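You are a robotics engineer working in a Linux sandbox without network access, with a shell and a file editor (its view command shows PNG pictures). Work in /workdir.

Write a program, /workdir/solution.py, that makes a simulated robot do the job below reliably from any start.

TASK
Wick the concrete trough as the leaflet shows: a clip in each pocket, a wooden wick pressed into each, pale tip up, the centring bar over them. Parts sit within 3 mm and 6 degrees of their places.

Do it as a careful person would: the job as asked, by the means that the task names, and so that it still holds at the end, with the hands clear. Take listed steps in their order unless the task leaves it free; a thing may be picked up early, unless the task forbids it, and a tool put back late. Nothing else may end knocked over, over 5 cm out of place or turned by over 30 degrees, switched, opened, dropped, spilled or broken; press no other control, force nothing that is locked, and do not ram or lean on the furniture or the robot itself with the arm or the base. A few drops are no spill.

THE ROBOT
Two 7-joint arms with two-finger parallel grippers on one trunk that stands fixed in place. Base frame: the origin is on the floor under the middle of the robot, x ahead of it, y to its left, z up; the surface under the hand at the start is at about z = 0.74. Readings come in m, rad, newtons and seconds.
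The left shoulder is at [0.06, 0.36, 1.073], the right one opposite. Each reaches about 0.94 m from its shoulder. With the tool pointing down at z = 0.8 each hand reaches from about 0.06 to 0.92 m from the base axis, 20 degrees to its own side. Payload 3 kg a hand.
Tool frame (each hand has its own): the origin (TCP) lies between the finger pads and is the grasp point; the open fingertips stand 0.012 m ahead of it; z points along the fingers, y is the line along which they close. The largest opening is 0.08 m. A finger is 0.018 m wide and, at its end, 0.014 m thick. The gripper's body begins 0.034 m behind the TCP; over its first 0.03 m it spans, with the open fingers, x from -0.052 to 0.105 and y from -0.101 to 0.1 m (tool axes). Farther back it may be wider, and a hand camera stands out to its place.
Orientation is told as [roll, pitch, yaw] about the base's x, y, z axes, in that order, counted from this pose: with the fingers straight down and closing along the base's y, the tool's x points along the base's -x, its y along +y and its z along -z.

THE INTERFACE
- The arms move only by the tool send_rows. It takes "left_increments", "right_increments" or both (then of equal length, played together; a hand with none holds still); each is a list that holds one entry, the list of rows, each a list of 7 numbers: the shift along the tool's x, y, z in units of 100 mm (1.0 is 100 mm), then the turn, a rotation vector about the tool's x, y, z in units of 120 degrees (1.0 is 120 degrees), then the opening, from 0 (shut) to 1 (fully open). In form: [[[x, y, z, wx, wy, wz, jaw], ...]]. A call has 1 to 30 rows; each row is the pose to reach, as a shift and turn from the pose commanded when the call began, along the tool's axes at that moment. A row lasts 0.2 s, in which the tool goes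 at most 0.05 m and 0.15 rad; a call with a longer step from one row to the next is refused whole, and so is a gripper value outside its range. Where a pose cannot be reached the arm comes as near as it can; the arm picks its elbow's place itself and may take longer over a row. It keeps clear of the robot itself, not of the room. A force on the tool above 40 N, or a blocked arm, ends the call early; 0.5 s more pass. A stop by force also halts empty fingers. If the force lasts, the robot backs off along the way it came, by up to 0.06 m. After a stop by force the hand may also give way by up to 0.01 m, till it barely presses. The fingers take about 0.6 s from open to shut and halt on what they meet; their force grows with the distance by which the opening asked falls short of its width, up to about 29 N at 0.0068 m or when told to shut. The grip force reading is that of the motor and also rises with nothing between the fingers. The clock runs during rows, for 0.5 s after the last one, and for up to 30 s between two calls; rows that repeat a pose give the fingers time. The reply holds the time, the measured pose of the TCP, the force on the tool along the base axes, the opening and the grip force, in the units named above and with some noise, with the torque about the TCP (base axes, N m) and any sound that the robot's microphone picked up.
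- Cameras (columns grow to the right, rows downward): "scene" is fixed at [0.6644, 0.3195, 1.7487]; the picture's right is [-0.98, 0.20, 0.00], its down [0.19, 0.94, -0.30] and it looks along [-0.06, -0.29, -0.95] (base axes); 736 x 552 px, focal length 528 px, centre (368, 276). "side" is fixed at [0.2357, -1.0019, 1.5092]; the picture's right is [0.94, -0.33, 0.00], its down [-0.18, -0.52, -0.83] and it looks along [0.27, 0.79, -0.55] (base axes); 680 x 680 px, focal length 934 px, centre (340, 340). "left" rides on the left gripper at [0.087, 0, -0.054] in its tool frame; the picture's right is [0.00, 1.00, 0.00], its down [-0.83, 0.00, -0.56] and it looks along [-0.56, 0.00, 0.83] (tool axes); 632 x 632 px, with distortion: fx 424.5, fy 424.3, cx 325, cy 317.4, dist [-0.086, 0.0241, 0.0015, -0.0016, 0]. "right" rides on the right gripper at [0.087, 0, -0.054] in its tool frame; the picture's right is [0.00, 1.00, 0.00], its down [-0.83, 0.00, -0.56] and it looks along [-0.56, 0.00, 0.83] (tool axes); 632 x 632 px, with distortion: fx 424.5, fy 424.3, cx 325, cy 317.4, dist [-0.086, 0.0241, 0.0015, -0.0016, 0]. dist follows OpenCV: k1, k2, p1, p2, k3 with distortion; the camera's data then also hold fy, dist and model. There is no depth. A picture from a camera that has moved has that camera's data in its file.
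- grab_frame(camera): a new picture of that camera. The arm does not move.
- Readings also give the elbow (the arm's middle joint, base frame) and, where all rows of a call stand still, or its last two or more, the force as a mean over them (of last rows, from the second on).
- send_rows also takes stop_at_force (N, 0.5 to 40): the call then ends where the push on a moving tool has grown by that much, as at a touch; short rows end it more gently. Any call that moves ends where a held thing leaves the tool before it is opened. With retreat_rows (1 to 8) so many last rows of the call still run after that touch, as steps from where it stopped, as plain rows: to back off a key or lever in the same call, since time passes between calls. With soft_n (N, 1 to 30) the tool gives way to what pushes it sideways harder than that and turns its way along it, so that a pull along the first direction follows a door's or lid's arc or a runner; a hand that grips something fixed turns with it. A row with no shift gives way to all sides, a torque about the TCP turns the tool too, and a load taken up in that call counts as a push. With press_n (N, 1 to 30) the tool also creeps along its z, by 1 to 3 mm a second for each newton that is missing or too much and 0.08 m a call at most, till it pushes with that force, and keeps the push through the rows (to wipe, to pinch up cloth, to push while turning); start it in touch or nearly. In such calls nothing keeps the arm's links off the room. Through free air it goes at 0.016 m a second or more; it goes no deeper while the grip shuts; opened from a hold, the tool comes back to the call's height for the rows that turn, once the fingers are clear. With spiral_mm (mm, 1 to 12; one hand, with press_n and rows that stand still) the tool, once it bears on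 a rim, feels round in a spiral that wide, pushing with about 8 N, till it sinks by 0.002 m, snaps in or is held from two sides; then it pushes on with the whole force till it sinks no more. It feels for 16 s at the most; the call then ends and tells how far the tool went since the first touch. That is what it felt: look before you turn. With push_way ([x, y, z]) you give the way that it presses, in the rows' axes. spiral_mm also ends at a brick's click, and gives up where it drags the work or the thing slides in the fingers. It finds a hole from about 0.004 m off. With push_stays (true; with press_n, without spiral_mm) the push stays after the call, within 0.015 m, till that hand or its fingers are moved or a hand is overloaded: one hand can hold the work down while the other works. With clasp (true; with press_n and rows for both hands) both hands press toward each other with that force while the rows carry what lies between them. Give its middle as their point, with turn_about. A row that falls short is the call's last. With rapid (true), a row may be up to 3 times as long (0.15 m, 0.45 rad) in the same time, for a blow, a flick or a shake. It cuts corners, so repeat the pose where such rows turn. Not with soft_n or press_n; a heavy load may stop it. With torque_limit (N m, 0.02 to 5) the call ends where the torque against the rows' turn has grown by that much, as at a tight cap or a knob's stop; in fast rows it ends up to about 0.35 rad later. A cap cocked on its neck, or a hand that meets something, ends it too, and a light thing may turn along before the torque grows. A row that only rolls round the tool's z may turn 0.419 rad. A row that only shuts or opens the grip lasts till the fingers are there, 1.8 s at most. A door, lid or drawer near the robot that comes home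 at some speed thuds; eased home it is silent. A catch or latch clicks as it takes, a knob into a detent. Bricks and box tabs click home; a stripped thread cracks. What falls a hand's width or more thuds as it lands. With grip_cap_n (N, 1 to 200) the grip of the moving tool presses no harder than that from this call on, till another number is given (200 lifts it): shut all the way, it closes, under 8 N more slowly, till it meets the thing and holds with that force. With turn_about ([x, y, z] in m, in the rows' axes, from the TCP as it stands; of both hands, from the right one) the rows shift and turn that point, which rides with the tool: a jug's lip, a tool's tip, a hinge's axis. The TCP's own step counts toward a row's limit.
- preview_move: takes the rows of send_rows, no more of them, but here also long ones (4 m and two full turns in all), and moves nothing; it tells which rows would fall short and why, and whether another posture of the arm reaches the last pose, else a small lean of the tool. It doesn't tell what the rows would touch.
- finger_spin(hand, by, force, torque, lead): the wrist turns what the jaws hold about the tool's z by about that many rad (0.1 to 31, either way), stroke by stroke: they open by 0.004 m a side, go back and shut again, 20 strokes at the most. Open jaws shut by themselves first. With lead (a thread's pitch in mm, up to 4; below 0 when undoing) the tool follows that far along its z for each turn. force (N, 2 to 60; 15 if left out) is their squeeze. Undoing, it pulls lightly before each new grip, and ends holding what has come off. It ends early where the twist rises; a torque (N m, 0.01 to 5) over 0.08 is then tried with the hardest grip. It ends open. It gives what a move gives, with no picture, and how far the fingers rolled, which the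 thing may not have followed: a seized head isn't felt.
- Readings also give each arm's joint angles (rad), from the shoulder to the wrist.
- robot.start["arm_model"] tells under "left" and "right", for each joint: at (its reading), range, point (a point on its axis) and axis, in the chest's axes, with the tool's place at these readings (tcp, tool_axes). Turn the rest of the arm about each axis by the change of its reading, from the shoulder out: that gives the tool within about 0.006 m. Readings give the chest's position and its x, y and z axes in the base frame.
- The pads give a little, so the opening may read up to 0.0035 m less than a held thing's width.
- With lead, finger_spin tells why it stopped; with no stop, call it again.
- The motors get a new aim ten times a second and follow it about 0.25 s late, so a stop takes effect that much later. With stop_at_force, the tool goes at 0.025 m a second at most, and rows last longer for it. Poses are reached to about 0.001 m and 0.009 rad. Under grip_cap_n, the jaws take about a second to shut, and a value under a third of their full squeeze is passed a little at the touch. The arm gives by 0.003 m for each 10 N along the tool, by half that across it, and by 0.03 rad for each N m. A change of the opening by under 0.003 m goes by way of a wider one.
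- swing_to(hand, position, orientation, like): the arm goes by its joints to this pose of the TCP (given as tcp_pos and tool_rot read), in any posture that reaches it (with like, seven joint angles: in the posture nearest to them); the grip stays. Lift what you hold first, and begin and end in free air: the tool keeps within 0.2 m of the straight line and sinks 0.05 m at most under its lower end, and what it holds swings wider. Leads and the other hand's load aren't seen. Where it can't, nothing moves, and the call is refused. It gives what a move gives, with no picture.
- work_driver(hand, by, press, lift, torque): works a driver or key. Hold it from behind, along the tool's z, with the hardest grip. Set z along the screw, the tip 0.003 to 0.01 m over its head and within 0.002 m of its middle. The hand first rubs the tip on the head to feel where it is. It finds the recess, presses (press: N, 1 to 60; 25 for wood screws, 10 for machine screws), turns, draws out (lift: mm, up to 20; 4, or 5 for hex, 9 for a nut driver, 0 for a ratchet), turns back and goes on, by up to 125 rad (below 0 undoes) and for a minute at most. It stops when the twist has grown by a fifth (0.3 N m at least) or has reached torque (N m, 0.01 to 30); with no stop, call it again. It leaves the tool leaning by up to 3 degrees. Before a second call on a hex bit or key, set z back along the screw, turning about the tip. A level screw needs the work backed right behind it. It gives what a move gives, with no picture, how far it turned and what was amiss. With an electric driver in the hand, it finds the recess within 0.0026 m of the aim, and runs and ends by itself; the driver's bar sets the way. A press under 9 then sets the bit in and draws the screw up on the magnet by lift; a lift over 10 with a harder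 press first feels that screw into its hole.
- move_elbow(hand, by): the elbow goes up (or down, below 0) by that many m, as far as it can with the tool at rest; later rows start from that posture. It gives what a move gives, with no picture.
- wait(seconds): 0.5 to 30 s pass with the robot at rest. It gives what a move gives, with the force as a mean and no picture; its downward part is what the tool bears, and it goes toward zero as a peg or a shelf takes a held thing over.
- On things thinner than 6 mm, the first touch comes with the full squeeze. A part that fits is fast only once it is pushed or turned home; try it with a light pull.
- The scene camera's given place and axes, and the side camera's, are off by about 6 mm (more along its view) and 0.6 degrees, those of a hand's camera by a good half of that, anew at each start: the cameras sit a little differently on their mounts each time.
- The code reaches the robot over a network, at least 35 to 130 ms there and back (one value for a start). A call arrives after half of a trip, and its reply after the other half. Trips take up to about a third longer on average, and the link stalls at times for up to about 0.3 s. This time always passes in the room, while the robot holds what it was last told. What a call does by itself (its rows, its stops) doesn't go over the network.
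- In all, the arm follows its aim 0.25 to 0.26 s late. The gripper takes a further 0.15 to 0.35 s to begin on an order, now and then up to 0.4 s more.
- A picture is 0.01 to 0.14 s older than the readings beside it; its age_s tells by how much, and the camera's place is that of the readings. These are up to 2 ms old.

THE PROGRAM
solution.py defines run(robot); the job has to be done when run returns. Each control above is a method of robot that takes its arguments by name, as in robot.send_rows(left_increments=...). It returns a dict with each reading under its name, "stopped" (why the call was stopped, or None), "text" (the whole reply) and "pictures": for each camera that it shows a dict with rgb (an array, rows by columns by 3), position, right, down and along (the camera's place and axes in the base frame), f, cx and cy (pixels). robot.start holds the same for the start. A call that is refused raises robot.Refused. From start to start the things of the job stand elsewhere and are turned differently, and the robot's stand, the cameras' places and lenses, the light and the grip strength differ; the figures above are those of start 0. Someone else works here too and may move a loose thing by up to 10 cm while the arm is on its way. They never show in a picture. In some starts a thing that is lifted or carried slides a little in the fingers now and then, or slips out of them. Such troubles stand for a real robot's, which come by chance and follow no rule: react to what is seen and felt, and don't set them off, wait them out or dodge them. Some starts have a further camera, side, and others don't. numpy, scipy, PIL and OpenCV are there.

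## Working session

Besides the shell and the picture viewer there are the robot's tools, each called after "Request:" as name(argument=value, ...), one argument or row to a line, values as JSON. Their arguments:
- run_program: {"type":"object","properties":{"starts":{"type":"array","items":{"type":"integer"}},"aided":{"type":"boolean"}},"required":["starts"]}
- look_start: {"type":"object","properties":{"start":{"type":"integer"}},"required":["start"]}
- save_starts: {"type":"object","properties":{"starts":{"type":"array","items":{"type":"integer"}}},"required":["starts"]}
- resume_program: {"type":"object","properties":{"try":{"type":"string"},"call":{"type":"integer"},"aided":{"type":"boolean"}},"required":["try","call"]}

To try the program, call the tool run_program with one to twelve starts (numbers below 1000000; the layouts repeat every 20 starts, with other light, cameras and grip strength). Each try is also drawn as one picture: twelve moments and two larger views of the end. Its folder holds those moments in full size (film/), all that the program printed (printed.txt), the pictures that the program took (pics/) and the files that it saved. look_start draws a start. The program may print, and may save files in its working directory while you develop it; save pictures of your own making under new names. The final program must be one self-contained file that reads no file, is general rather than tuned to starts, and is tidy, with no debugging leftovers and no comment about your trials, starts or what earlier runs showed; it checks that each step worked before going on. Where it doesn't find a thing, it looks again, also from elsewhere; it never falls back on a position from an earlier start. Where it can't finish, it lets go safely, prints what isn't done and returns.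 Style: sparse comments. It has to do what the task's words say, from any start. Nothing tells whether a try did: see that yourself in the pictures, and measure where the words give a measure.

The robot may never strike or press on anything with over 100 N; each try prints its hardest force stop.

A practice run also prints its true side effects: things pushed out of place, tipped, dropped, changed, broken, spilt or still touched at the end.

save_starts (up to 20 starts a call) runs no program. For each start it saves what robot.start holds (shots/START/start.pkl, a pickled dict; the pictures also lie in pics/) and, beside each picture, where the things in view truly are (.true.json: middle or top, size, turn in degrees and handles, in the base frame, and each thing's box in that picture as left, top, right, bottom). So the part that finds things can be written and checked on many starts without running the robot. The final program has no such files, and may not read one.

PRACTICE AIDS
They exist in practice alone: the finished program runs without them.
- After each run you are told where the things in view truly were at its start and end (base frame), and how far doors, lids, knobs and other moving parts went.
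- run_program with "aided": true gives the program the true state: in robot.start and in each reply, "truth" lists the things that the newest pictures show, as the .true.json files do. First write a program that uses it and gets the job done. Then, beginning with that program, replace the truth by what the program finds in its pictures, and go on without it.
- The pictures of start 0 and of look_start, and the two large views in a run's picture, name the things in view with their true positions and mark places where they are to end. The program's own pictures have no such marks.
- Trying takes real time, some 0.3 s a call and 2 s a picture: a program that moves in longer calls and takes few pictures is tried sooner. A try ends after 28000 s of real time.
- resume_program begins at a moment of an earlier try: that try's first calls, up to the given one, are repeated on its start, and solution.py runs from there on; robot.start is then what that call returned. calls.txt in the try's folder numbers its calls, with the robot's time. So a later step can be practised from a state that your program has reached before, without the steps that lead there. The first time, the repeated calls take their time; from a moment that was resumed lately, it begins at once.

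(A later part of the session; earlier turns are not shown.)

```bash
cd /workdir && cat src/c_view.py src/d_find.py
```

```text
# ---------------------------------------------------------------- pictures

class View:
    """One picture with its camera. Hand cameras share their arm's calibrated mount."""

    def __init__(self, picture, arm=None):
        self.rgb = np.asarray(picture['rgb'], np.float32)
        axes = np.column_stack([picture['right'], picture['down'], picture['along']])
        self.given = pose(picture['position'], Rotation.from_matrix(axes).as_matrix())
        self.focal = np.array([picture['f'], picture.get('fy', picture['f'])])
        self.centre = np.array([picture['cx'], picture['cy']])
        self.lens = np.array(picture.get('dist', np.zeros(5)), float)
        self.size = np.array(self.rgb.shape[1::-1])
        self.arm = arm
        self.tool = self.given @ inv(CAMERA)
        self.fingers = fingers(arm.width).at(self.tool) if arm else Boxes()
        self.load = arm.load.solid.at(self.tool @ arm.in_hand).grown(1.5 * MM) if arm and arm.load else Boxes()
        self.tones = cv2.GaussianBlur(self.rgb, (0, 0), 0.7) + 12
        self.grains = {}
        red, green, blue = cv2.split(np.log(cv2.GaussianBlur(self.rgb, (0, 0), 0.9) + 4))
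        tint = np.dstack([red - green, red - blue])
        self.mat_tint = arm.mat_tint if arm else None
        if self.mat_tint is None:
            greenish = (green - red > 0.12) & (2 * green - red - blue > 0.25)
            self.mat_tint = np.median(tint[greenish], 0) if greenish.any() else np.array([-0.25, -0.1])
        redness, warmth = cv2.split((tint - self.mat_tint).astype(np.float32))
        rust, mat = redness - 0.35 * warmth, redness < 0.11
        brown = (rust > np.median(rust[~mat]) + 0.085) & (redness > 0.48)
        self.colour = np.select([mat, brown, warmth > 0.45], [MAT, BROWN, WOOD], GREY)

    @property
    def camera(self):
        return self.given @ self.arm.mount if self.arm else self.given

    def project(self, points, camera=None):
        local = apply(inv(self.camera if camera is None else camera), points)
        depth = np.maximum(local[..., 2], 1e-3)
        x, y = np.clip(local[..., 0] / depth, -9, 9), np.clip(local[..., 1] / depth, -9, 9)
        k1, k2, p1, p2 = self.lens[:4]
        r = np.minimum(x * x + y * y, 2)
        radial = 1 + r * (k1 + r * k2)
        bent = np.stack([x * radial + 2 * p1 * x * y + p2 * (r + 2 * x * x),
                         y * radial + 2 * p2 * x * y + p1 * (r + 2 * y * y)], -1)
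        return bent * self.focal + self.centre

    def to_plane(self, pixels, z):
        bent = (np.reshape(pixels, (-1, 1, 2)) - self.centre) / self.focal
        flat = cv2.undistortPoints(bent, np.eye(3), self.lens)[:, 0]
        rays = np.column_stack([flat, np.ones(len(flat))]) @ self.camera[:3, :3].T
        return self.camera[:3, 3] + rays * (z - self.camera[2, 3]) / np.minimum(rays[:, 2:], -1e-3)

    def frames(self, pixels, border=4):
        return ((pixels > border) & (pixels < self.size - 1 - border)).all(-1)

    def sees(self, points, cover=Boxes()):
        hidden = (self.fingers + self.load + cover).hide(points, self.camera[:3, 3])
        return self.frames(self.project(points)) & ~hidden

    def colours(self, cover=Boxes()):
        return np.where(self.outline((self.fingers + self.load).grown(4 * MM) + cover), UNSEEN, self.colour)

    def value_at(self, image, points):
        pixels = self.project(points)
        index = np.clip(np.rint(pixels), 0, self.size - 1).astype(int)
        return image[index[..., 1], index[..., 0]] * self.frames(pixels, 0)

    def colour_at(self, points, cover=Boxes()):
        return self.value_at(self.colours(cover), points)

    def scale_at(self, point):
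        return self.focal[0] / max(apply(inv(self.camera), point)[2], 0.05)

    def grain(self, blur):
        """Edge strength and direction at each pixel, as a vector at twice the angle of the edge's normal."""
        if blur not in self.grains:
            down, right = np.gradient(np.log(self.tones), axis=(0, 1))
            field = np.dstack([(right ** 2 - down ** 2).sum(2), (2 * right * down).sum(2)])
            self.grains[blur] = cv2.GaussianBlur(field / (norm(field)[..., None] + 0.006), (0, 0), max(blur, 0.5))
        return self.grains[blur]

    def outline(self, solid):
        mask = np.zeros(self.colour.shape, np.uint8)
        for corners in solid.corners():
            points = np.linspace(corners[:, None], corners[None], 5).reshape(-1, 3)
            points = points[apply(inv(self.camera), points)[:, 2] > 0.02]
            if len(points):
                cv2.fillConvexPoly(mask, cv2.convexHull(np.rint(self.project(points)).astype(np.int32)), 1)
        return mask > 0

    def trace(self, edges, place):
        """Pixels and picture normals of edge samples."""
        pixels = self.project(apply(place, edges[:, :3]))
        along = unit(self.project(apply(place, edges[:, :3] + edges[:, 3:6] * 1e-4)) - pixels)
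        return pixels, along[:, ::-1] * (-1, 1)

    def nearest_edges(self, edges, place, reach):
        """Offsets along the normals to the best edge within reach, and whether there is one."""
        pixels, normals = self.trace(edges, place)
        steps = np.arange(-reach - 1, reach + 1.1, 0.5)
        profile = sample(self.tones, pixels[:, None] + steps[:, None] * normals[:, None], cv2.INTER_CUBIC)
        change = (profile[:, 2:] - profile[:, :-2]) / profile.mean((1, 2), keepdims=True)
        slope = norm(change) * (change.sum(2) * edges[:, 6:] >= 0)
        before, here, after = slope[:, :-2], slope[:, 1:-1], slope[:, 2:]
        steps = steps[2:-2]
        peaks = (here >= before) & (here > after) & (here > 0.04)
        merit = peaks * np.sqrt(np.minimum(here, 0.3)) * np.exp(-0.7 * (steps / reach) ** 2)
        best = np.arange(len(pixels)), merit.argmax(1)
        bend = np.minimum(before[best] - 2 * here[best] + after[best], -1e-6)
        return steps[best[1]] + np.clip(0.25 * (before[best] - after[best]) / bend, -0.5, 0.5), merit[best] > 0


def sample(image, pixels, method=cv2.INTER_LINEAR):
    return cv2.remap(image, pixels.astype(np.float32), None, method, borderMode=cv2.BORDER_REPLICATE)


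def nudge(step):
    return pose(step[:3], step[3:])


def slack(x, y, z, roll, pitch, yaw):
    """How far a fit may stray from its guess, in mm and degrees along the part's own axes."""
    return np.array([x * MM, y * MM, z * MM, roll * DEG, pitch * DEG, yaw * DEG])


STANDING = slack(20, 20, 1, 0.1, 0.1, 10)
ANYHOW = slack(20, 20, 20, 20, 20, 20)
MOUNT_SLACK = slack(4, 4, 4, 0.4, 0.4, 0.4)


def visible_edges(shape, place, view, cover=Boxes()):
    solid = shape.solid.grown(-0.25 * MM).at(place) + cover
    return shape.edges[view.sees(apply(place, shape.edges[:, :3]), solid)]


def fit(shape, guess, views, freedom=STANDING, reaches=(12, 8, 5, 3, 2, 2), cover=Boxes(), calibrate=None):
    """Move a shape until its edges lie on the pictures' edges; with calibrate, that arm's mount moves too."""
    place = guess
    spread = np.concatenate([freedom, MOUNT_SLACK]) if calibrate else freedom
    probes = [nudge(step) for step in np.eye(6) * 1e-5]
    for reach in reaches:
        slopes, misses = [np.zeros((0, len(spread)))], [np.zeros(0)]
        for view in views:
            edges = visible_edges(shape, place, view, cover)
            if not len(edges):
                continue
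            pixels, normals = view.trace(edges, place)
            offsets, found = view.nearest_edges(edges, place, reach)
            moved = [view.project(apply(place @ probe, edges[:, :3])) for probe in probes]
            if calibrate:
                moved += [view.project(apply(place, edges[:, :3]), view.camera @ probe) for probe in probes]
            slopes.append((((np.array(moved) - pixels) * normals).sum(2).T / 1e-5)[found])
            misses.append(offsets[found])
        slope, miss = np.vstack(slopes) * spread, np.concatenate(misses)
        strays = [inv(guess) @ place] + ([calibrate.mount] if calibrate else [])
        strayed = np.concatenate([np.r_[stray[:3, 3], rotvec(stray)] for stray in strays]) / spread
        step = np.zeros(len(spread))
        for scale in np.geomspace(reach, max(0.35, reach / 6), 6):
            weighted = slope.T / (1 + ((miss - slope @ step) / scale) ** 2) / max(1, reach / 2) ** 2
            step = np.linalg.solve(weighted @ slope + np.eye(len(step)), weighted @ miss - strayed)
        step *= spread
        place = place @ nudge(step[:6])
        if calibrate:
            calibrate.mount = calibrate.mount @ nudge(step[6:])
    return place


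def support(shape, place, views, cover=Boxes(), within=1.0, least=0.1):
    """The share of visible edges that the pictures show, lengthwise or crosswise, whichever is less."""
    hits, total = np.zeros(2), np.zeros(2)
    for view in views:
        edges = visible_edges(shape, place, view, cover)
        if len(edges):
            offsets, found = view.nearest_edges(edges, place, np.ceil(2 * within))
            hits += np.bincount(edges[:, 3] > 0.5, found & (np.abs(offsets) < within), 2)
            total += np.bincount(edges[:, 3] > 0.5, None, 2)
    every = np.bincount(shape.edges[:, 3] > 0.5)
    return (hits / np.maximum(total, least * np.maximum(every, 1)))[every > 0].min()


def calibrate_mount(arm, shape, views, places):
    """Find the camera's mount that brings the places seen from several sides together; return that place."""
    points = shape.edges[::8, :3]
    seen = [view.project(apply(place, points)) for view, place in zip(views, places)]
    spread = np.r_[STANDING, MOUNT_SLACK]

    def misses(x):
        place, mount = places[0] @ nudge((x * spread)[:6]), nudge((x * spread)[6:])
        return np.r_[x, np.ravel([v.project(apply(place, points), v.given @ mount) for v in views] - np.array(seen))]

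    best = least_squares(misses, np.zeros(12)).x * spread
    arm.mount = nudge(best[6:])
    return fit(shape, places[0] @ nudge(best[:6]), views, reaches=(6, 4, 3, 2, 2), calibrate=arm)


# ---------------------------------------------------------------- finding things

CELL = 0.004


def grid(z, cell=CELL):
    x, y = np.meshgrid(np.arange(*WORK_AREA[:2], cell), np.arange(*WORK_AREA[2:], cell), indexing='ij')
    return np.dstack([x, y, np.full_like(x, z)])


def rough_places(shape, views, count=4):
    """Places where the shape's patch of colour stands out from the mat in a plan made from all views."""
    points = grid(TABLE + shape.patch.frames[0, 2, 3])
    seen = np.array([view.colour_at(points) for view in views])
    bare = (seen == MAT).any(0).astype(np.float32)
    alike = (seen == shape.colour).any(0) * (1 - bare)
    inner_merit = np.where((seen == UNSEEN).all(0), np.float32(0.5), alike)
    half = shape.patch.halves[0, :2]
    size = int(norm(half + 0.016) / CELL)
    offsets = np.moveaxis(np.mgrid[-size:size + 1, -size:size + 1], 0, 2) * CELL
    yaws = np.arange(-180, 0, 3) * DEG
    merits = []
    for yaw in yaws:
        beyond = (np.abs(offsets @ on_table(0, 0, yaw)[:2, :2]) - half).max(2)
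        inside, around = beyond < 0, (beyond > 0.003) & (beyond < 0.016)
        merits.append(cv2.filter2D(inner_merit, -1, inside / inside.sum())
                      + 0.7 * cv2.filter2D(bare, -1, around / around.sum()))
    best, yaw = np.max(merits, 0), yaws[np.argmax(merits, 0)]
    for _ in range(count):
        peak = np.unravel_index(best.argmax(), best.shape)
        yield on_table(*points[peak][:2], yaw[peak]) @ pose(-shape.patch.frames[0, :3, 3] * (1, 1, 0))
        best[norm(points - points[peak]) < 0.05] = 0


def edge_merit(shape, place, view, grain, cover, shifts=np.zeros((1, 3))):
    edges = visible_edges(shape, place, view, cover)
    if not len(edges):
        return np.zeros(len(shifts))
    u, v = view.trace(edges, place)[1].T
    found = sample(grain, view.project(apply(place, edges[:, :3]) + shifts[:, None]))
    return (found[..., 0] @ (u * u - v * v) + found[..., 1] @ (2 * u * v)) / np.sqrt(len(edges) * len(shape.edges))


def likeness(shape, place, views, cover):
    return (np.mean([edge_merit(shape, place, view, view.grain(0.8), cover) for view in views])
            + 0.3 * support(shape, place, views, cover, 0.7))


def best_fit(shape, guesses, views, freedom, cover=Boxes(), reaches=(4, 3, 2, 2)):
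    return max((fit(shape, guess, views, freedom, reaches, cover) for guess in guesses),
               key=lambda place: likeness(shape, place, views, cover))


def lattice(span, step, heights):
    steps = np.arange(-span, span + step / 2, step)
    return np.stack(np.meshgrid(steps, steps, heights, indexing='ij'), -1)


def match(shape, guesses, views, span, step, freedom=STANDING, cover=Boxes(), count=6, heights=(0,)):
    """Slide the guesses about and fit those that lie best on the pictures' edges."""
    shifts = lattice(span, step, heights)
    pixels = [step * view.scale_at(guesses[0][:3, 3]) for view in views]
    grains = [view.grain(0.4 * size) for view, size in zip(views, pixels)]
    merit = np.reshape([sum(edge_merit(shape, guess, view, grain, cover, shifts.reshape(-1, 3))
                            for view, grain in zip(views, grains)) for guess in guesses], (-1, *shifts.shape[:3]))
    peaks = sorted(np.argwhere(merit == ndimage.maximum_filter(merit, 3)), key=lambda index: -merit[tuple(index)])
    likely = [shifted(guesses[index[0]], shifts[tuple(index[1:])]) for index in peaks[:count]]
    return best_fit(shape, likely, views, freedom, cover, np.geomspace(max(3, *pixels), 2, 4).round())


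def turned(place, most, step):
    return [place @ pose(turn=(0, 0, yaw * DEG)) for yaw in np.arange(-most, most + step / 2, step)]


def resting(shape, attitude, point):
    """The shape in that attitude with its middle over a point, lying at the level of the point."""
    middle = apply(attitude, shape.middle)
    return shifted(attitude, point - (middle[0], middle[1], apply(attitude, shape.edges[:, :3])[:, 2].min()))


def find_large(shape, views):
    for rough in rough_places(shape, views):
        view = max(views, key=lambda v: len(visible_edges(shape, rough, v)) * v.scale_at(rough[:3, 3]) ** 0.3)
        place = match(shape, turned(rough, 6, 1.5), [view], 0.042, 0.003, slack(20, 20, 3, 0.3, 0.3, 10))
        if support(shape, place, [view], within=1.5, least=0.4) > 0.55:
            return place
    return None


def find_clip(views, points, cover):
    """The likeliest clip about those points, on its foot, its side or its end, or None."""
    lies = [pose(turn=(0, 0, yaw * DEG)) @ pose(turn=np.multiply(tilt, DEG))
            for tilt, sweep in (((0, 0, 0), 180), ((105, 0, 0), 360), ((0, 94, 0), 360)) for yaw in range(0, sweep, 12)]
    best, least = None, 0.46
    for point in points:
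        place = match(CLIP, [resting(CLIP, lie, point) for lie in lies], views, 0.014, 0.002,
                      slack(3, 3, 3, 6, 6, 6), cover, 12)
        tilts = [pose(CLIP.middle, np.multiply(tilt, DEG)) @ pose(-CLIP.middle)
                 for tilt in product((-15, 0, 15), (-12, 0, 12), [0])]
        place = match(CLIP, [place @ tilt for tilt in tilts], views, 0.003, 0.001, slack(2, 2, 2, 3, 3, 3), cover,
                      heights=np.arange(-6, 3, 2) * MM)
        if likeness(CLIP, place, views, cover) > least:
            best, least = place, likeness(CLIP, place, views, cover)
    return best


def busy_points(views, ground, cover, count=5):
    """The points of the ground that have the most edges just above them in all views."""
    points = ground + 0.009 * UP
    seen = np.array([view.sees(points, cover) for view in views])
    busy = [view.value_at(ndimage.gaussian_filter(norm(view.grain(0.8)), 0.005 * view.scale_at(points.mean(0))), points)
            for view in views]
    merit = np.where(seen, busy, 1).min(0) * (seen.sum(0) > 1)
    for _ in range(count):
        best = ground[merit.argmax()]
        yield best
        merit[norm(ground - best) < 0.025] = 0


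def carve(colour, views, centre, span, cover, known):
    """Points in space that have this colour in all views that see them, weighted by their depth inside it."""
    points = (lattice(span, 0.003, np.arange(0, 0.1, 0.003)) + (*centre[:2], TABLE)).reshape(-1, 3)
    masks = [ndimage.binary_dilation(view.colours(known) == colour, iterations=3) for view in views]
    depths = np.array([view.value_at(ndimage.distance_transform_edt(mask), points) for view, mask in zip(views, masks)])
    likely = (depths > 0).sum(0) > 1
    points = points[likely]
    seen = np.array([view.sees(points, cover) & (view.colour_at(points, known) != UNSEEN) for view in views])
    weights = (np.where(seen, depths[:, likely], 99).min(0) * np.maximum(seen.sum(0) - 1, 0)) ** 2
    return points[weights > 0], weights[weights > 0]


def find_fallen(shape, views, centre, span, cover, known):
    """A wick or the bar in any attitude, or None. Known things of its colour are left out."""
    points, weights = carve(shape.colour, views, centre, span, cover, known)
    if len(points) < 30:
        return None
    weights *= norm(points - points[weights.argmax()]) < (0.05 if shape is WICK else 0.23)
    middle = np.average(points, 0, weights)
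    long = np.linalg.eigh(np.cov(points.T, aweights=weights))[1][:, 2]
    yaw, rise = heading(long), np.arcsin(long[2])
    lying = pose(turn=(0, np.pi / 2, 0)) if shape is WICK else np.eye(4)
    step, tilts, rolls = (6 * DEG, 5, range(0, 180, 30)) if shape is WICK else (1.5 * DEG, 2, range(0, 360, 18))
    guesses = [pose(middle, Rotation.from_euler('ZYX', (yaw + i * step, 2 * j * step - rise, roll * DEG)).as_matrix())
               @ lying @ pose(-shape.middle) for roll, j, i in product(rolls, range(-tilts, tilts + 1), (-1, 0, 1))]
    place = match(shape, guesses, views, 0.012, 0.003, ANYHOW, cover, 12, np.arange(-4, 5) * 0.003)
    if shape is WICK:
        ends = [place] + [place @ pose((0, 0, z * MM), (0, np.pi, 0)) for z in (WICK_PALE, WICK_TOP)]
        ends += [place @ pose((0, 0, (WICK_TOP - WICK_PALE) * MM))]
        ends = [end for end in ends if wick_shows(end, views, cover)]
        if not ends:
            return None
        place = best_fit(shape, ends, views, ANYHOW, cover)
    return place if support(shape, place, views, cover) > 0.5 else None


def find_standing(shape, place, views, cover):
    """A part that should stand at about that place, or None."""
    freedom = slack(1, 1, 2, 2, 2, 2)
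    if shape is WICK:
        guesses = [place @ pose(turn=(roll * DEG, pitch * DEG, 0)) for roll, pitch in product(range(-9, 10, 3), repeat=2)]
        found = match(shape, guesses, views, 0.0045, 0.0015, freedom, cover, heights=(0, 0.003, 0.006))
    else:
        found = best_fit(shape, [place], views, freedom, cover)
    shown = support(shape, found, views, cover) > 0.48 and (shape is not WICK or wick_shows(found, views, cover))
    return found if shown else None


def wick_shows(place, views, cover):
    """Whether the pictures are brown where the wick's body should be and pale where its tip should be."""
    facing = [view for view in views if abs(unit((view.camera - place)[:3, 3]) @ place[:3, 1]) > 0.15]

    def share(colour, heights):
        points = apply(place, np.array(list(product((-5, 0, 5), [0], heights))) * MM)
        seen = [found == colour for view in facing for found in view.colour_at(points)[view.sees(points, cover)]]
        return sum(seen) / max(len(seen), 2)

    return share(BROWN, range(4, WICK_PALE - 4, 5)) > 0.6 and share(GREY, [WICK_TOP - 3]) > 0.5


def find_stores(views, cover):
    """Columns over the carton and the candles: no view shows the mat there, and something above looks like wood."""
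    cell = 0.015
    ground = grid(TABLE, cell)
    seen = np.array([view.colour_at(ground, cover) for view in views])
    above = np.array([view.colour_at(ground + 0.087 * UP, cover) for view in views])
    wooden = ndimage.binary_opening(((above == WOOD).sum(0) > 1) & ~(above == MAT).any(0), np.ones((2, 2)))
    taken = ndimage.binary_dilation(wooden, iterations=3) & ~ndimage.binary_opening((seen == MAT).any(0))
    columns = Boxes()
    for part in ndimage.find_objects(ndimage.label(taken, [[0, 1, 0]] * 3)[0]):
        low, high = ground[part].min((0, 1)), ground[part].max((0, 1)) + 0.145 * UP
        columns += Boxes(pose((low + high) / 2), (high - low + cell) / 2)
    return columns


def islands(view, cover):
    """Small things with edges and with mat around them, each as its likely shape and the point of the table under it."""
    colours = view.colours(cover)
    labels, count = ndimage.label(ndimage.binary_closing(colours > MAT, iterations=2))
    for number in range(1, count + 1):
        inside = labels == number
        pixels = np.argwhere(inside)[:, ::-1]
        point = view.to_plane(pixels.mean(0), TABLE + 0.007)[0] - 0.007 * UP
        area = len(pixels) / (view.scale_at(point) * MM) ** 2
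        within = WORK_AREA[0] < point[0] < WORK_AREA[1] and WORK_AREA[2] < point[1] < WORK_AREA[3]
        steep = unit(view.camera[:3, 3] - point)[2] > 0.55
        if 120 < area < 2200 and within and steep and view.frames(pixels, 2).all():
            around = colours[ndimage.binary_dilation(inside, iterations=4) & ~inside]
            if (around == MAT).mean() > 0.5 and norm(view.grain(0.8)[inside]).mean() > 0.11:
                yield WICK if (colours[inside] >= WOOD).mean() > 0.3 else CLIP, point
```

```bash
cd /workdir && cat src/e_arm.py src/f_bench.py
```

```text
# ---------------------------------------------------------------- the arms

OPEN = 0.08
RELEASE = 0.008
LONGEST_STRETCH = 0.708


class Arm:
    """One hand. Its pose is kept in the frame of its camera's places, which is steadier than the readings."""

    def __init__(self, robot, side):
        self.robot, self.side = robot, side
        self.sign = 1 if side == 'left' else -1
        self.shoulder = np.add(robot.start['chest position'], robot.start['arm_model'][side]['point'][0])
        self.mount, self.calibrated, self.mat_tint = np.eye(4), False, None
        self.offset, self.twist = np.zeros(3), np.eye(4)
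        self.reply = robot.start
        self.opening = OPEN
        self.load, self.grasp, self.in_hand = None, None, None
        self.mat_tint = self.adopt(robot.start['pictures'][side]).mat_tint
        self.aim = self.tool
        self.rest = tool_pose((0.4, self.sign * 0.62, 1.1), -self.sign * 0.7)

    @property
    def width(self):
        return self.reply[self.side + '_grip_width']

    @property
    def busy(self):
        return distance(self.tool, self.rest) > 0.05

    @property
    def reading(self):
        turn = Rotation.from_euler('xyz', self.reply[self.side + '_tool_rot']).as_matrix()
        return pose(self.reply[self.side + '_tcp_pos'], turn) @ TOOL_DOWN

    @property
    def tool(self):
        return shifted(self.reading, self.offset) @ self.twist

    @property
    def held(self):
        return self.tool @ self.in_hand

    def solid(self, tool):
        hand = hand_solid(tool, max(self.opening, self.width))
        return hand + self.load.solid.at(tool @ self.in_hand) if self.load else hand

    def wrist(self, tool):
        """The bulk of the wrist, which stands off the tool's axis towards the shoulder."""
        back = tool[:3, 3] - 0.207 * tool[:3, 2]
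        off = unit(np.cross(tool[:3, 2], np.cross(self.shoulder - back, tool[:3, 2])))
        axes = np.column_stack([off, np.cross(tool[:3, 2], off), tool[:3, 2]])
        return box(50, 60, 50).at(pose(back + 0.088 * off, axes))

    def adopt(self, picture):
        view = View(picture, self)
        self.offset = view.tool[:3, 3] - self.reading[:3, 3]
        self.twist = pose(turn=(inv(self.reading) @ view.tool)[:3, :3])
        return view

    def look(self):
        return self.adopt(self.robot.grab_frame(camera=self.side)['pictures'][self.side])

    def yaw(self, tool):
        """The tool's yaw, unwound to the range of the wrist."""
        return wrap(yaw_and_tilt(tool)[0], self.easy_yaw(tool[:3, 3]))

    def easy_yaw(self, position):
        return heading(position - self.shoulder) - self.sign * 45 * DEG

    def strain(self, tool):
        """How awkward a pose is for the arm; infinite where it is out of reach."""
        back = tool[:3, 3] - 0.207 * tool[:3, 2] - self.shoulder
        along = back @ tool[:3, 2]
        stretch = np.hypot(along, norm(back - along * tool[:3, 2]) - 0.088)
        wound = abs(self.yaw(tool) - self.easy_yaw(tool[:3, 3]))
        if not 0.24 < stretch < LONGEST_STRETCH or wound > 150 * DEG:
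            return np.inf
        return (max(0, stretch - 0.66, 0.3 - stretch) / 0.03) ** 2 + (wound / (110 * DEG)) ** 4

    def between(self, a, b, step, turn):
        """Poses from a to b, turning the way that the wrist allows."""
        first, last = (np.r_[p[:3, 3], self.yaw(p), yaw_and_tilt(p)[1]] for p in (a, b))
        change = last - first
        count = int(max(norm(change[:3]) / step, (abs(change[3]) + norm(change[4:])) / turn)) + 1
        return [tool_pose(v[:3], v[3], v[4:]) for v in np.linspace(first, last, count + 1)[1:]]

    def rows(self, poses):
        steps = [inv(self.aim) @ p for p in poses]
        rows = [np.r_[s[:3, 3] * 10, rotvec(s) / (120 * DEG), self.opening / OPEN].tolist() for s in steps]
        return {self.side + '_increments': [rows]}

    def play(self, poses, **options):
        """Send one call and tell whether the hand got to its end."""
        self.reply = self.robot.send_rows(**self.rows(poses), **options)
        arrived = (not self.reply['stopped'] and distance(self.tool, poses[-1]) < 0.013
                   and norm(rotvec(inv(poses[-1]) @ self.tool)) < 0.08)
        self.aim = poses[-1] if arrived and 'out of reach' not in self.reply['text'] else self.tool
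        if self.load and (self.width < self.grasp.width / 2 or 'held thing left' in (self.reply['stopped'] or '')):
            name, self.load = self.load.name, None
            raise Slip(f'the {name} slipped out of the fingers')
        return arrived

    def follow(self, waypoints):
        step, turn = (0.035, 0.13) if self.load else (0.042, 0.135)
        poses = [p for a, b in zip([self.aim] + waypoints, waypoints) if not np.allclose(a, b)
                 for p in self.between(a, b, step, turn) + [b]] + waypoints[-1:]
        for chunk in np.array_split(np.array(poses), (len(poses) - 1) // 22 + 1):
            if not self.play(chunk):
                raise Setback(f'the {self.side} arm was stopped') if self.reply['stopped'] else Cramp(self)

    def unwind(self):
        """At rest, take up a posture like the one at the start."""
        angles = Rotation.from_matrix((self.rest @ inv(TOOL_DOWN))[:3, :3]).as_euler('xyz')
        self.reply = self.robot.swing_to(hand=self.side, position=self.rest[:3, 3].tolist(), orientation=angles.tolist(),
                                         like=list(self.robot.start[self.side + '_joint angles']))
        self.aim = self.tool

    def can_reach(self, waypoints):
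        """Ask the robot whether the arm can go through these poses."""
        poses = [p for a, b in zip([self.aim] + waypoints, waypoints) for p in self.between(a, b, 0.3, 0.7)]
        try:
            text = self.robot.preview_move(**self.rows(poses))['text']
        except self.robot.Refused:
            return False
        return 'short' not in text

    def set_jaws(self, opening, **options):
        self.opening = opening
        for _ in range(3):
            before = self.width
            self.play([self.aim] * 3, **options)
            if abs(self.width - (opening or before)) < (1.5 if opening else 0.5) * MM:
                break

    def let_go(self):
        self.load = None
        self.set_jaws(min(self.width + RELEASE, OPEN))

    def feel(self, goal, force, step=0.005):
        """Go straight towards a pose and tell whether a push of that force ended the move."""
        poses = self.between(self.aim, goal, max(step, distance(self.aim, goal) / 27), 0.1) + [goal]
        return not self.play(poses, stop_at_force=force)

    def feel_round(self):
        """Bear down and circle until the load drops in."""
        self.play([self.aim] * 2, press_n=5, spiral_mm=3, push_way=(-self.aim[2, :3]).tolist())
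        self.aim = self.tool

    def wipe(self, shift):
        """Slide sideways while bearing down lightly."""
        poses = [self.aim] * 4 + self.between(self.aim, shifted(self.aim, shift), max(2 * MM, norm(shift) / 20), 0.1)
        self.play(poses, press_n=5, push_way=(-self.aim[2, :3]).tolist())
        self.aim = self.tool

    def ease_to(self, goal, force=5, step=0.005):
        """A short move near things. Slow moves end close to their aim, so they also show where that really is."""
        if self.feel(goal, force, step):
            raise Setback(f'the {self.side} hand touched something on its way')
        error = (self.tool - self.aim)[:3, 3]
        self.aim = shifted(self.aim, error * (0.9 if norm(error) > 2.2 * MM else 0.25))


# ---------------------------------------------------------------- the bench

TRAVEL_HEIGHT, CLIP_TRAVEL_HEIGHT = TABLE + 0.092, TABLE + 0.064
TABLE_TOP = box(2000, 2000, (-100, 0)).at(on_table(0, 0))


class Bench:
    """What is known to stand where. Fitted parts are kept in the trough's frame, by shape and pocket."""

    def __init__(self):
        self.places = {}
        self.moved = set()
        self.stores = Boxes()
        self.loose = []
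        self.stock = set(PLACES)
        self.fitted = {}

    def parts(self, apart_from=None, place=None):
        found = list(self.places.items()) + [(shape, self.places[TROUGH] @ at) for (shape, _), at in self.fitted.items()]
        if BLOCK in self.places:
            found += [(WICK, block_seat(self.places[BLOCK], k)) for k in self.stock]
        return [(shape, at) for shape, at in found if shape is not apart_from or distance(at, place) > 0.014]

    def solid(self, apart_from=None, place=None):
        """The table and all that is on it, apart from the given shape at the given place."""
        loose = [box(14, 14, (0, CLIP_TOP)).at(pose(point)) for shape, point in self.loose if shape is CLIP
                 and (place is None or norm((point - apply(place, apart_from.middle))[:2]) > 0.018)]
        return union([TABLE_TOP, self.stores, *loose] + [shape.solid.at(at) for shape, at in self.parts(apart_from, place)])

    def cover(self, apart_from=None, place=None):
        """What may hide a thing in a picture."""
        return union(shape.solid.at(at).grown(-0.3 * MM) for shape, at in self.parts(apart_from, place))

    def missing(self, shape):
        return [k for k in ([0] if shape is BAR else PLACES) if (shape, k) not in self.fitted]

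    def misfits(self, within, degrees):
        """The wicks, or the bar, that sit farther than that from their seats."""
        def off(shape, k, at):
            points = shape.middle * np.array([[1], [2]])
            return (norm(apply(at, points) - apply(seat(shape, k), points)).max() > within
                    or norm(rotvec(at)) > degrees * DEG)

        return [(shape, k) for (shape, k), at in self.fitted.items() if shape is not CLIP and off(shape, k, at)]

    def target(self, shape, k):
        """Where to aim a part: at its seat, or for the bar along the line of the wicks' tips."""
        place = self.places[TROUGH] @ seat(shape, k)
        if shape is not BAR:
            return place
        x, y, _ = np.transpose([apply(self.fitted[WICK, n], WICK_TOP * MM * UP) for n in PLACES])
        slope = (y[2] - y[0]) / (x[2] - x[0])
        return place @ pose((0, (y - slope * x)[:2].mean(), 0), (0, 0, slope))

    def seat_under(self, shape, place):
        """The number of the open seat that a part has fallen into, if any."""
        room = {CLIP: (2, 2, 2.8), WICK: (6, 3, 12), BAR: (4, 3, 11)}[shape]
        for k in self.missing(shape):
            off = nearest_way(inv(self.places[TROUGH] @ seat(shape, k)) @ place, np.eye(4))
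            if (np.abs(off[:3, 3]) / MM < room).all() and norm(rotvec(off)) < (14 if shape is WICK else 6) * DEG:
                return k
        return None

    def notice(self, view):
        """Note the large things that have gone from their places, and the small ones lying about."""
        spread = np.array(list(product(np.linspace(-1, 1, 13), SIDES, [0])))
        for shape, place in self.places.items():
            points = spread * np.maximum(shape.patch.halves[0] - 0.014, 0.006)
            seen = view.colour_at(apply(place @ shape.patch.frames[0], points))
            if (seen == MAT).sum() > max(2, 0.15 * (seen != UNSEEN).sum()):
                self.moved.add(shape)
        clear = view.camera[2, 3] > TABLE + 0.14 and not self.moved and not len(view.load.halves)
        found = list(islands(view, (self.cover() + self.stores).grown(0.005))) if clear else []
        around = lattice(0.008, 0.008, [0.005])
        self.loose = found + [(shape, point) for shape, point in self.loose
                              if (view.colour_at(point + around) != MAT).mean() > 0.2
                              and all(norm(point - new) > 0.02 for _, new in found)]

    def find(self, shape, views, centre, span):
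        """A part that lies anyhow about a point, on the table or on other things, or None."""
        cover = self.cover()
        known = union(other.solid.at(at) for other, at in self.parts() if other.colour == shape.colour
                      and other not in (TROUGH, LEAFLET) or shape is BAR and other is LEAFLET).grown(0.004)
        if shape is not CLIP:
            return find_fallen(shape, views, centre, span, cover, known + self.stores)
        ground = (lattice(span, 0.004, np.array([0, FLOOR, BAR_TOP, BLOCK_TOP]) * MM) + (*centre[:2], TABLE)).reshape(-1, 3)
        ground = ground[(cover + TABLE_TOP).contain(ground - 0.003 * UP) & ~known.grown(0.008).contain(ground)
                        & ~(cover + self.stores).grown(0.004).contain(ground + 0.009 * UP)]
        return find_clip(views, busy_points(views, ground, cover), cover) if len(ground) else None

    def free_spots(self, near):
        """Bare places of the table that both arms reach."""
        things = self.solid()
        points = (lattice(0.24, 0.04, [TABLE]) + (0.6, 0, 0))[:8].reshape(-1, 3)
        merit = np.array([min(box(1, 1, (0, 300)).at(pose(point)).gap(Boxes(things.frames[1:], things.halves[1:])), 0.09)
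                          - 0.1 * norm(point - near) for point in points])
        for _ in range(3):
            best = points[merit.argmax()]
            yield best
            merit[norm(points - best) < 0.11] = -np.inf

    def raised(self, arm, tool, extra=0.0):
        height = CLIP_TRAVEL_HEIGHT if arm.load is CLIP else TRAVEL_HEIGHT
        return shifted(tool, UP * max(0, height + extra - arm.solid(tool).lowest()))

    def route(self, arm, goal):
        """Waypoints up, turned, across and down that the arm can follow clear of everything known, or None."""
        things = self.solid()
        tall = self.stores + union(shape.solid.at(at) for shape, at in self.parts() if shape is LEAFLET)

        def room(tool):
            hand = arm.solid(tool) + arm.wrist(tool)
            return min(hand.gap(tall), 2 * hand.gap(things)) if np.isfinite(arm.strain(tool)) else -np.inf

        def drawn_in(tool, by):
            return shifted(tool, by * unit((arm.shoulder - tool[:3, 3]) * (1, 1, 0)))

        start, end = self.raised(arm, arm.aim), self.raised(arm, goal)
        needed = min(0.02, max(room(start) - 0.002, 0.002), max(room(end) - 0.002, 0.002))
        for extra, pull, share in product((0, 0.07, 0.2), (0, 0.06, 0.15), (0, 0.5, 1)):
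            a, b = (drawn_in(self.raised(arm, tool, extra), pull) for tool in (start, end))
            height = max(a[2, 3], b[2, 3]) if arm.load else 0
            turning = np.maximum(a[:3, 3] + share * (b[:3, 3] - a[:3, 3]), (-np.inf, -np.inf, height))
            middle = [pose(turning, a[:3, :3]), pose(turning, b[:3, :3])] if arm.load or share else []
            way = [start, a, *middle, b, end]
            if all(room(p) > needed for u, v in zip(way, way[1:]) if not np.allclose(u, v)
                   for p in arm.between(u, v, 0.03, 0.2)) and arm.can_reach(way + [goal]):
                return way + [goal]
        return None

    def move(self, arm, goals):
        """Take a hand to the first of the goals that there is a way to."""
        for goal in islice(goals, 6):
            way = self.route(arm, goal)
            if way:
                return arm.follow(way)
        raise Cramp(arm)

    def vantages(self, arm, point, span, yaws=None, nod=0.0):
        """Poses, the easiest first, from which the hand's camera sees a point from about that far, near one of those yaws."""
        outward = unit(np.cross(point - arm.shoulder, UP))
        asides = (-0.48, 0.48) if arm.load is BAR else [0]
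        turns = product(np.arange(-np.pi, np.pi, 0.3), [0]) if yaws is None else product(yaws, (0, -0.4, 0.4, -1, 1))
        options = []
        for (yaw, swerve), slant, extra, aside in product(turns, (0, 0.2, 0.4, 0.6), (0, 0.04, 0.1, 0.2), asides):
            turn = tool_pose((0, 0, 0), yaw + swerve, slant * outward) @ pose(turn=(0, nod, 0))
            sight = unit(np.array([-np.sin(24 * DEG), aside, np.cos(24 * DEG)]))
            tool = shifted(turn, point - apply(turn, CAMERA[:3, 3] + (span + extra) * sight))
            effort = arm.strain(tool) + 0.3 * abs(arm.yaw(tool) - arm.yaw(arm.tool)) + distance(tool, arm.tool)
            options.append((effort + 3 * slant + 20 * extra + 6 * abs(swerve), tool))
        things = self.solid()
        for _, tool in sorted(options, key=lambda option: option[0]):
            tool = self.raised(arm, tool)
            if np.isfinite(arm.strain(tool)) and arm.solid(tool).gap(things) > 0.012:
                yield tool
```

```bash
cd /workdir && cat src/g_grasp.py
```

```text
# ---------------------------------------------------------------- grasps

Grasp = namedtuple('Grasp', 'cost hold width opening squeeze skims works rough rights', defaults=[False] * 3)
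Plan = namedtuple('Plan', 'arm grasp place goal')
MOST_LEAN = 53 * DEG
SKIM = 15


def grasps_across(axis, point, width, angles, backs=(0,), cost=0, squeeze=200, works=False):
    """Grasps closing along one axis of a part, coming from those angles about it, set back by so many mm."""
    for side, angle, back, narrow in product(SIDES, angles, backs, (0, 1)):
        closing = side * np.eye(3)[axis]
        approach = apply(pose(turn=closing * angle * DEG), (1, 0, 0) if axis == 2 else -UP)
        hold = pose((point - back * approach) * MM, np.column_stack([np.cross(closing, approach), closing, approach]))
        yield Grasp(cost + narrow + back / 4, hold, width * MM, (width + 12.5 - 6 * narrow) * MM, squeeze,
                    back == SKIM, works)


SLANTS, ALL_ROUND, DEPTHS = range(-40, 41, 5), range(-180, 180, 10), (0, 4, 8)
WORKING_GRASPS = {
    CLIP: [*grasps_across(1, (0, 0, 21.5), 6.1, SLANTS, works=True)],
    WICK: [*grasps_across(1, (0, 0, 52), 1.2, SLANTS, works=True)],
    BAR: [*grasps_across(1, (0, 0, 15.5), 27.7, SLANTS, works=True)],
}
RESCUE_GRASPS = {
    CLIP: [*grasps_across(2, (0, 0, 11), 22, ALL_ROUND, DEPTHS, cost=2)]
    + [grasp for x in (-6, 0, 6) for grasp in grasps_across(1, (x, 0, 20), 6.1, range(-100, 101, 10), DEPTHS)]
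    + [grasp for y in (-5, 5) for grasp in grasps_across(0, (0, y, 3), 25.4, ALL_ROUND, DEPTHS)]
    + [grasp for y in (-7, 7) for grasp in grasps_across(2, (0, y, 2.5), 4.7, ALL_ROUND, [8.5], cost=1)
       if grasp.hold[1, 2] * y < -6.5],
    WICK: [grasp for axis, width in ((0, 18.5), (1, 1.2), (2, 65.5)) for z in ([33] if axis == 2 else (11, 33, 55))
           for angles, backs in [(ALL_ROUND, DEPTHS)] + [((-90, 90), [SKIM])] * (axis != 1)
           for grasp in grasps_across(axis, (0, 0, z), width, angles, backs, cost=axis, squeeze=12)],
    BAR: [grasp for axis, width in ((1, 27.7), (2, 8)) for x in (-31, 31)
          for grasp in grasps_across(axis, (x, 0, 13), width, ALL_ROUND, DEPTHS)],
}
TAKING_OVER = [*grasps_across(1, (0, 0, 52), 1.2, [0], works=True)][::2]
TAKING_HAND = union(hand_solid(grasp.hold, grasp.opening) for grasp in TAKING_OVER)
# From these a clip or the bar can be set on its foot, and a wick passed to the other hand.
RIGHTING_GRASPS = {
    CLIP: [grasp for grasp in RESCUE_GRASPS[CLIP] if grasp.hold[2, 2] < -0.45],
    WICK: [grasp for grasp in RESCUE_GRASPS[WICK] if grasp.hold[2, 3] < 0.02
           and hand_solid(grasp.hold, grasp.opening).gap(TAKING_HAND) > 0.012],
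    BAR: [grasp for grasp in RESCUE_GRASPS[BAR] if grasp.hold[2, 2] < -0.3],
}


def rough_grasps(shape, place):
    """Grasps from above at any yaw, which let a hemmed-in part turn between the jaws as they close."""
    points = apply(place, shape.edges[:, :3])
    top, flat = points[:, 2].max(), np.ptp(points[:, 2]) < 5 * MM
    spots = apply(place, shape.middle * np.array([[0.35], [1], [1.65]] if shape is WICK else [[1]]))
    asides, tips, backs = ([0], [0], [SKIM]) if flat else ((-6, 0, 6), (-14, 0, 14), (-1, 4.5))
    for spot, yaw, nod, tip, aside, back in product(spots, range(0, 360, 15), (-20, 0, 20), tips, asides, backs):
        tool = tool_pose((*spot[:2], top + back * MM), yaw * DEG) @ pose((aside * MM, 0, 0), (tip * DEG, nod * DEG, 0))
        x, y, z = apply(inv(tool), points).T / MM
        between = y[(np.abs(x) < 10) & (flat | (z < 13))]
        if flat or ((np.abs(x) < 6) & (z < 7.5)).sum() > 8:
            cost = 3 + (abs(nod) + abs(tip) + 2 * abs(aside) + 3 * back + np.ptp(between)) / 15
            hold = inv(place) @ tool @ pose((0, (between.min() + between.max()) / 2 * MM, 0))
            if np.ptp(between) < 45:
                yield Grasp(cost, hold, 1.2 * MM, (np.ptp(between) + 6) * MM, 12, flat, rough=True)


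def tool_lean(tool):
    return np.pi - lean(tool)


def pick_pose(place, grasp):
    """The tool's pose for a grasp, its jaws kept level as far as the part will follow them."""
    tool = place @ grasp.hold
    slope = 0 if grasp.rough else np.arcsin(np.clip(tool[2, 1], -0.26, 0.26))
    return pose(tool[:3, 3], slope * unit(np.cross(UP, tool[:3, 1]))) @ pose(turn=tool[:3, :3])


def clearance(arm, tool, opening, things):
    if not np.isfinite(arm.strain(shifted(tool, 0.09 * UP))):
        return -np.inf
    return min(fingers(opening).at(tool).gap(things), (HAND_BODY.at(tool) + arm.wrist(tool)).gap(things) - 0.003)


class Planner:
    """Chooses the arm, the grasp and the place to go to. Poses that led to a setback count against a plan."""

    def __init__(self, bench, arms):
        self.bench, self.arms = bench, arms
        self.failed = []

    def make_way(self, arm):
        for other in self.arms:
            if other is not arm and other.busy and self.bench.places:
                self.bench.move(other, [other.rest])

    def reaches(self, arm, tools):
        self.make_way(arm)
        return arm.can_reach([p for tool in tools for p in (self.bench.raised(arm, tool), tool)])

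    def effort(self, arm, tool):
        if tool_lean(tool) > MOST_LEAN:
            return np.inf
        failures = sum(other is arm and distance(tool, old) < 0.012 and np.abs(tool - old).max() < 0.25
                       for other, old in self.failed)
        return arm.strain(tool) + 2 * tool_lean(tool) + 2 * failures + 0.2 * (not arm.busy)

    def picks(self, arms, place, grasps):
        """Each way to grip a part that is within reach, the easiest first."""
        tools = [(grasp, pick_pose(place, grasp)) for grasp in grasps if tool_lean(place @ grasp.hold) < 70 * DEG]
        ways = [(grasp.cost + self.effort(arm, tool), arm, grasp) for arm, (grasp, tool) in product(arms, tools)]
        return sorted((way for way in ways if np.isfinite(way[0])), key=lambda way: way[0])

    def transfer(self, shape, places, grasps, goals):
        """The easiest way from one of the places to one of goals(arm, grasp), given as (cost, place), or None."""
        picks = ([(0, arm, grasp, places[0]) for arm, grasp in product(self.arms, grasps) if arm.load]
                 or [(*way, place) for place in places for way in self.picks(self.arms, place, grasps)])
        solids = {id(place): self.bench.solid(shape, place) for place in places}
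        best, least, limit = None, np.inf, np.inf
        for cost, arm, grasp, place in sorted(picks, key=lambda pick: pick[0]):
            if cost >= min(least, limit):
                break
            things = solids[id(place)]
            pick = pick_pose(place, grasp)
            cost += 0 if arm.load else tightness(clearance(arm, pick, grasp.opening, things))
            ends = [(cost + extra + self.effort(arm, goal @ grasp.hold), goal)
                    for extra, goal in (goals(arm, grasp) if cost < least else []) if cost + extra < least]
            for total, goal in sorted(ends, key=lambda end: end[0]):
                if total >= least:
                    break
                put, opening = goal @ grasp.hold, grasp.opening if grasp.rough else grasp.width + RELEASE
                total += 0.3 * abs(arm.yaw(put) - arm.yaw(pick)) + tightness(clearance(arm, put, opening, things))
                if total < least and self.reaches(arm, [put] if arm.load else [pick, put]):
                    best, least, limit = Plan(arm, grasp, place, goal), total - 0.3, min(limit, cost + 2.5)
        return best

    def seats(self, shape, numbers=None):
        return [way for k in numbers or self.bench.missing(shape) for way in either_way(self.bench.target(shape, k))]

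    def to_seat(self, shape, places, grasps, numbers=None):
        seats = [(0, way) for way in self.seats(shape, numbers)]
        return self.transfer(shape, places, [grasp for grasp in grasps if grasp.works], lambda *_: seats)

    def taker(self, giver, place):
        """The cost for the other hand to take a wick that is held out there to a clip, that hand and its grasp."""
        arm = self.arms[1 - self.arms.index(giver)]
        costs = [self.effort(arm, place @ grasp.hold) + min(self.effort(arm, way @ grasp.hold) for way in self.seats(WICK))
                 for grasp in TAKING_OVER]
        return min(costs), arm, TAKING_OVER[np.argmin(costs)]

    def to_other_hand(self, place, grasps):
        """Hold a wick out by its foot, with the tip aslant towards the other hand."""
        spots = [spot + 0.135 * UP for spot in self.bench.free_spots(place[:3, 3])]
        offers = {arm: [pose(spot, (arm.sign * 45 * DEG, 0, 0)) @ pose(turn=roll * DEG * UP)
                        for spot, roll in product(spots, range(0, 360, 45))] for arm in self.arms}
        goals = {arm: [(self.taker(arm, offer)[0], offer) for offer in offers[arm]] for arm in self.arms}
        return self.transfer(WICK, [place], grasps, lambda arm, _: goals[arm])

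    def to_foot(self, shape, place, grasps):
        """To a bare place, so nearly upright that the part settles on its foot."""
        spots = list(self.bench.free_spots(place[:3, 3]))

        def goals(_, grasp):
            for nod in [(0, angle, 0) for angle in range(-50, 51, 10)] + [(-25, 0, 0), (25, 0, 0)]:
                attitude = TOOL_DOWN @ pose(turn=np.multiply(nod, DEG)) @ inv(grasp.hold)
                if lean(attitude) < 40 * DEG:
                    yield from ((6 * lean(attitude), goal) for goal in self.layings(shape, place, attitude, spots))

        return self.transfer(shape, [place], grasps, goals)

    def to_open(self, shape, place, grasps):
        """As it lies to a bare place, turned so that it is easy to right from there."""
        things = self.bench.solid(shape, place).grown(np.array([12, 12, 4]) * MM)

        def next_cost(goal):
            least = 12
            for cost, arm, grasp in self.picks(self.arms, goal, RIGHTING_GRASPS[shape]):
                if cost < least:
                    least = min(least, cost + tightness(clearance(arm, pick_pose(goal, grasp), grasp.opening, things)))
            return least

        goals = [(next_cost(goal), goal) for goal in self.layings(shape, place, place, self.bench.free_spots(place[:3, 3]))]
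        return self.transfer(shape, [place], grasps, lambda *_: goals)

    def layings(self, shape, place, attitude, spots):
        lying = resting(shape, attitude, 3 * MM * UP)
        goals = [pose(spot, yaw * DEG * UP) @ lying for spot, yaw in product(spots, range(0, 360, 45))]
        things = self.bench.solid(shape, place) if shape is BAR else Boxes()
        return [goal for goal in goals if shape.solid.at(shifted(goal, 0.01 * UP)).gap(things) > 0.01]

    def aside(self, shape, place, held=None):
        """A way to get a part to where it can be gripped for its seat, or at least into the open."""
        righting = ([held] if held.rights else []) if held else [g._replace(rights=True) for g in RIGHTING_GRASPS[shape]]
        plan = self.to_other_hand(place, righting) if shape is WICK else self.to_foot(shape, place, righting)
        return plan or self.to_open(shape, place, [held] if held else RESCUE_GRASPS[shape] + [*rough_grasps(shape, place)])

    def drag(self, shape, place):
        """An arm, a pose and a shift to slide a hemmed-in part into the open under the shut fingertips, or None."""
        things, points = self.bench.solid(shape, place), apply(place, shape.edges[:, :3])
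        top = points[points[:, 2] > points[:, 2].max() - 0.003].mean(0) + 0.0165 * UP
        tall = things.halves[:, 2] + things.frames[:, 2, 3] > points[:, 2].min() + 0.008
        walls = Boxes(things.frames[tall], things.halves[tall])
        shifts = lattice(0.048, 0.012, [0]).reshape(-1, 3)
        rooms = np.array([[shape.solid.at(shifted(place, share * by)).gap(walls) for share in (0.3, 0.6, 1)] for by in shifts])
        merit = rooms[:, 2] + rooms.min(1) - 0.1 * norm(top + shifts - self.bench.places[TROUGH][:3, 3])
        for shift in shifts[np.argsort(-merit * (norm(shifts) > 0))[:12:2]]:
            options = [(arm, tool_pose(top + ahead * unit(shift), yaw)) for arm, yaw, ahead
                       in product(self.arms, np.arange(0, 360, 15) * DEG, (0, 0.005, 0.01))]
            costs = [self.effort(arm, tool) + 200 * norm(tool[:3, 3] - top) + tightness(min(
                clearance(arm, shifted(tool, share * shift), 0, things) for share in (0, 0.5, 1))) for arm, tool in options]
            if np.isfinite(min(costs)):
                return *options[np.argmin(costs)], shift
        return None


def tightness(room):
    return max(0, 6 - room / MM) / 2 if room > 1.2 * MM else np.inf
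```

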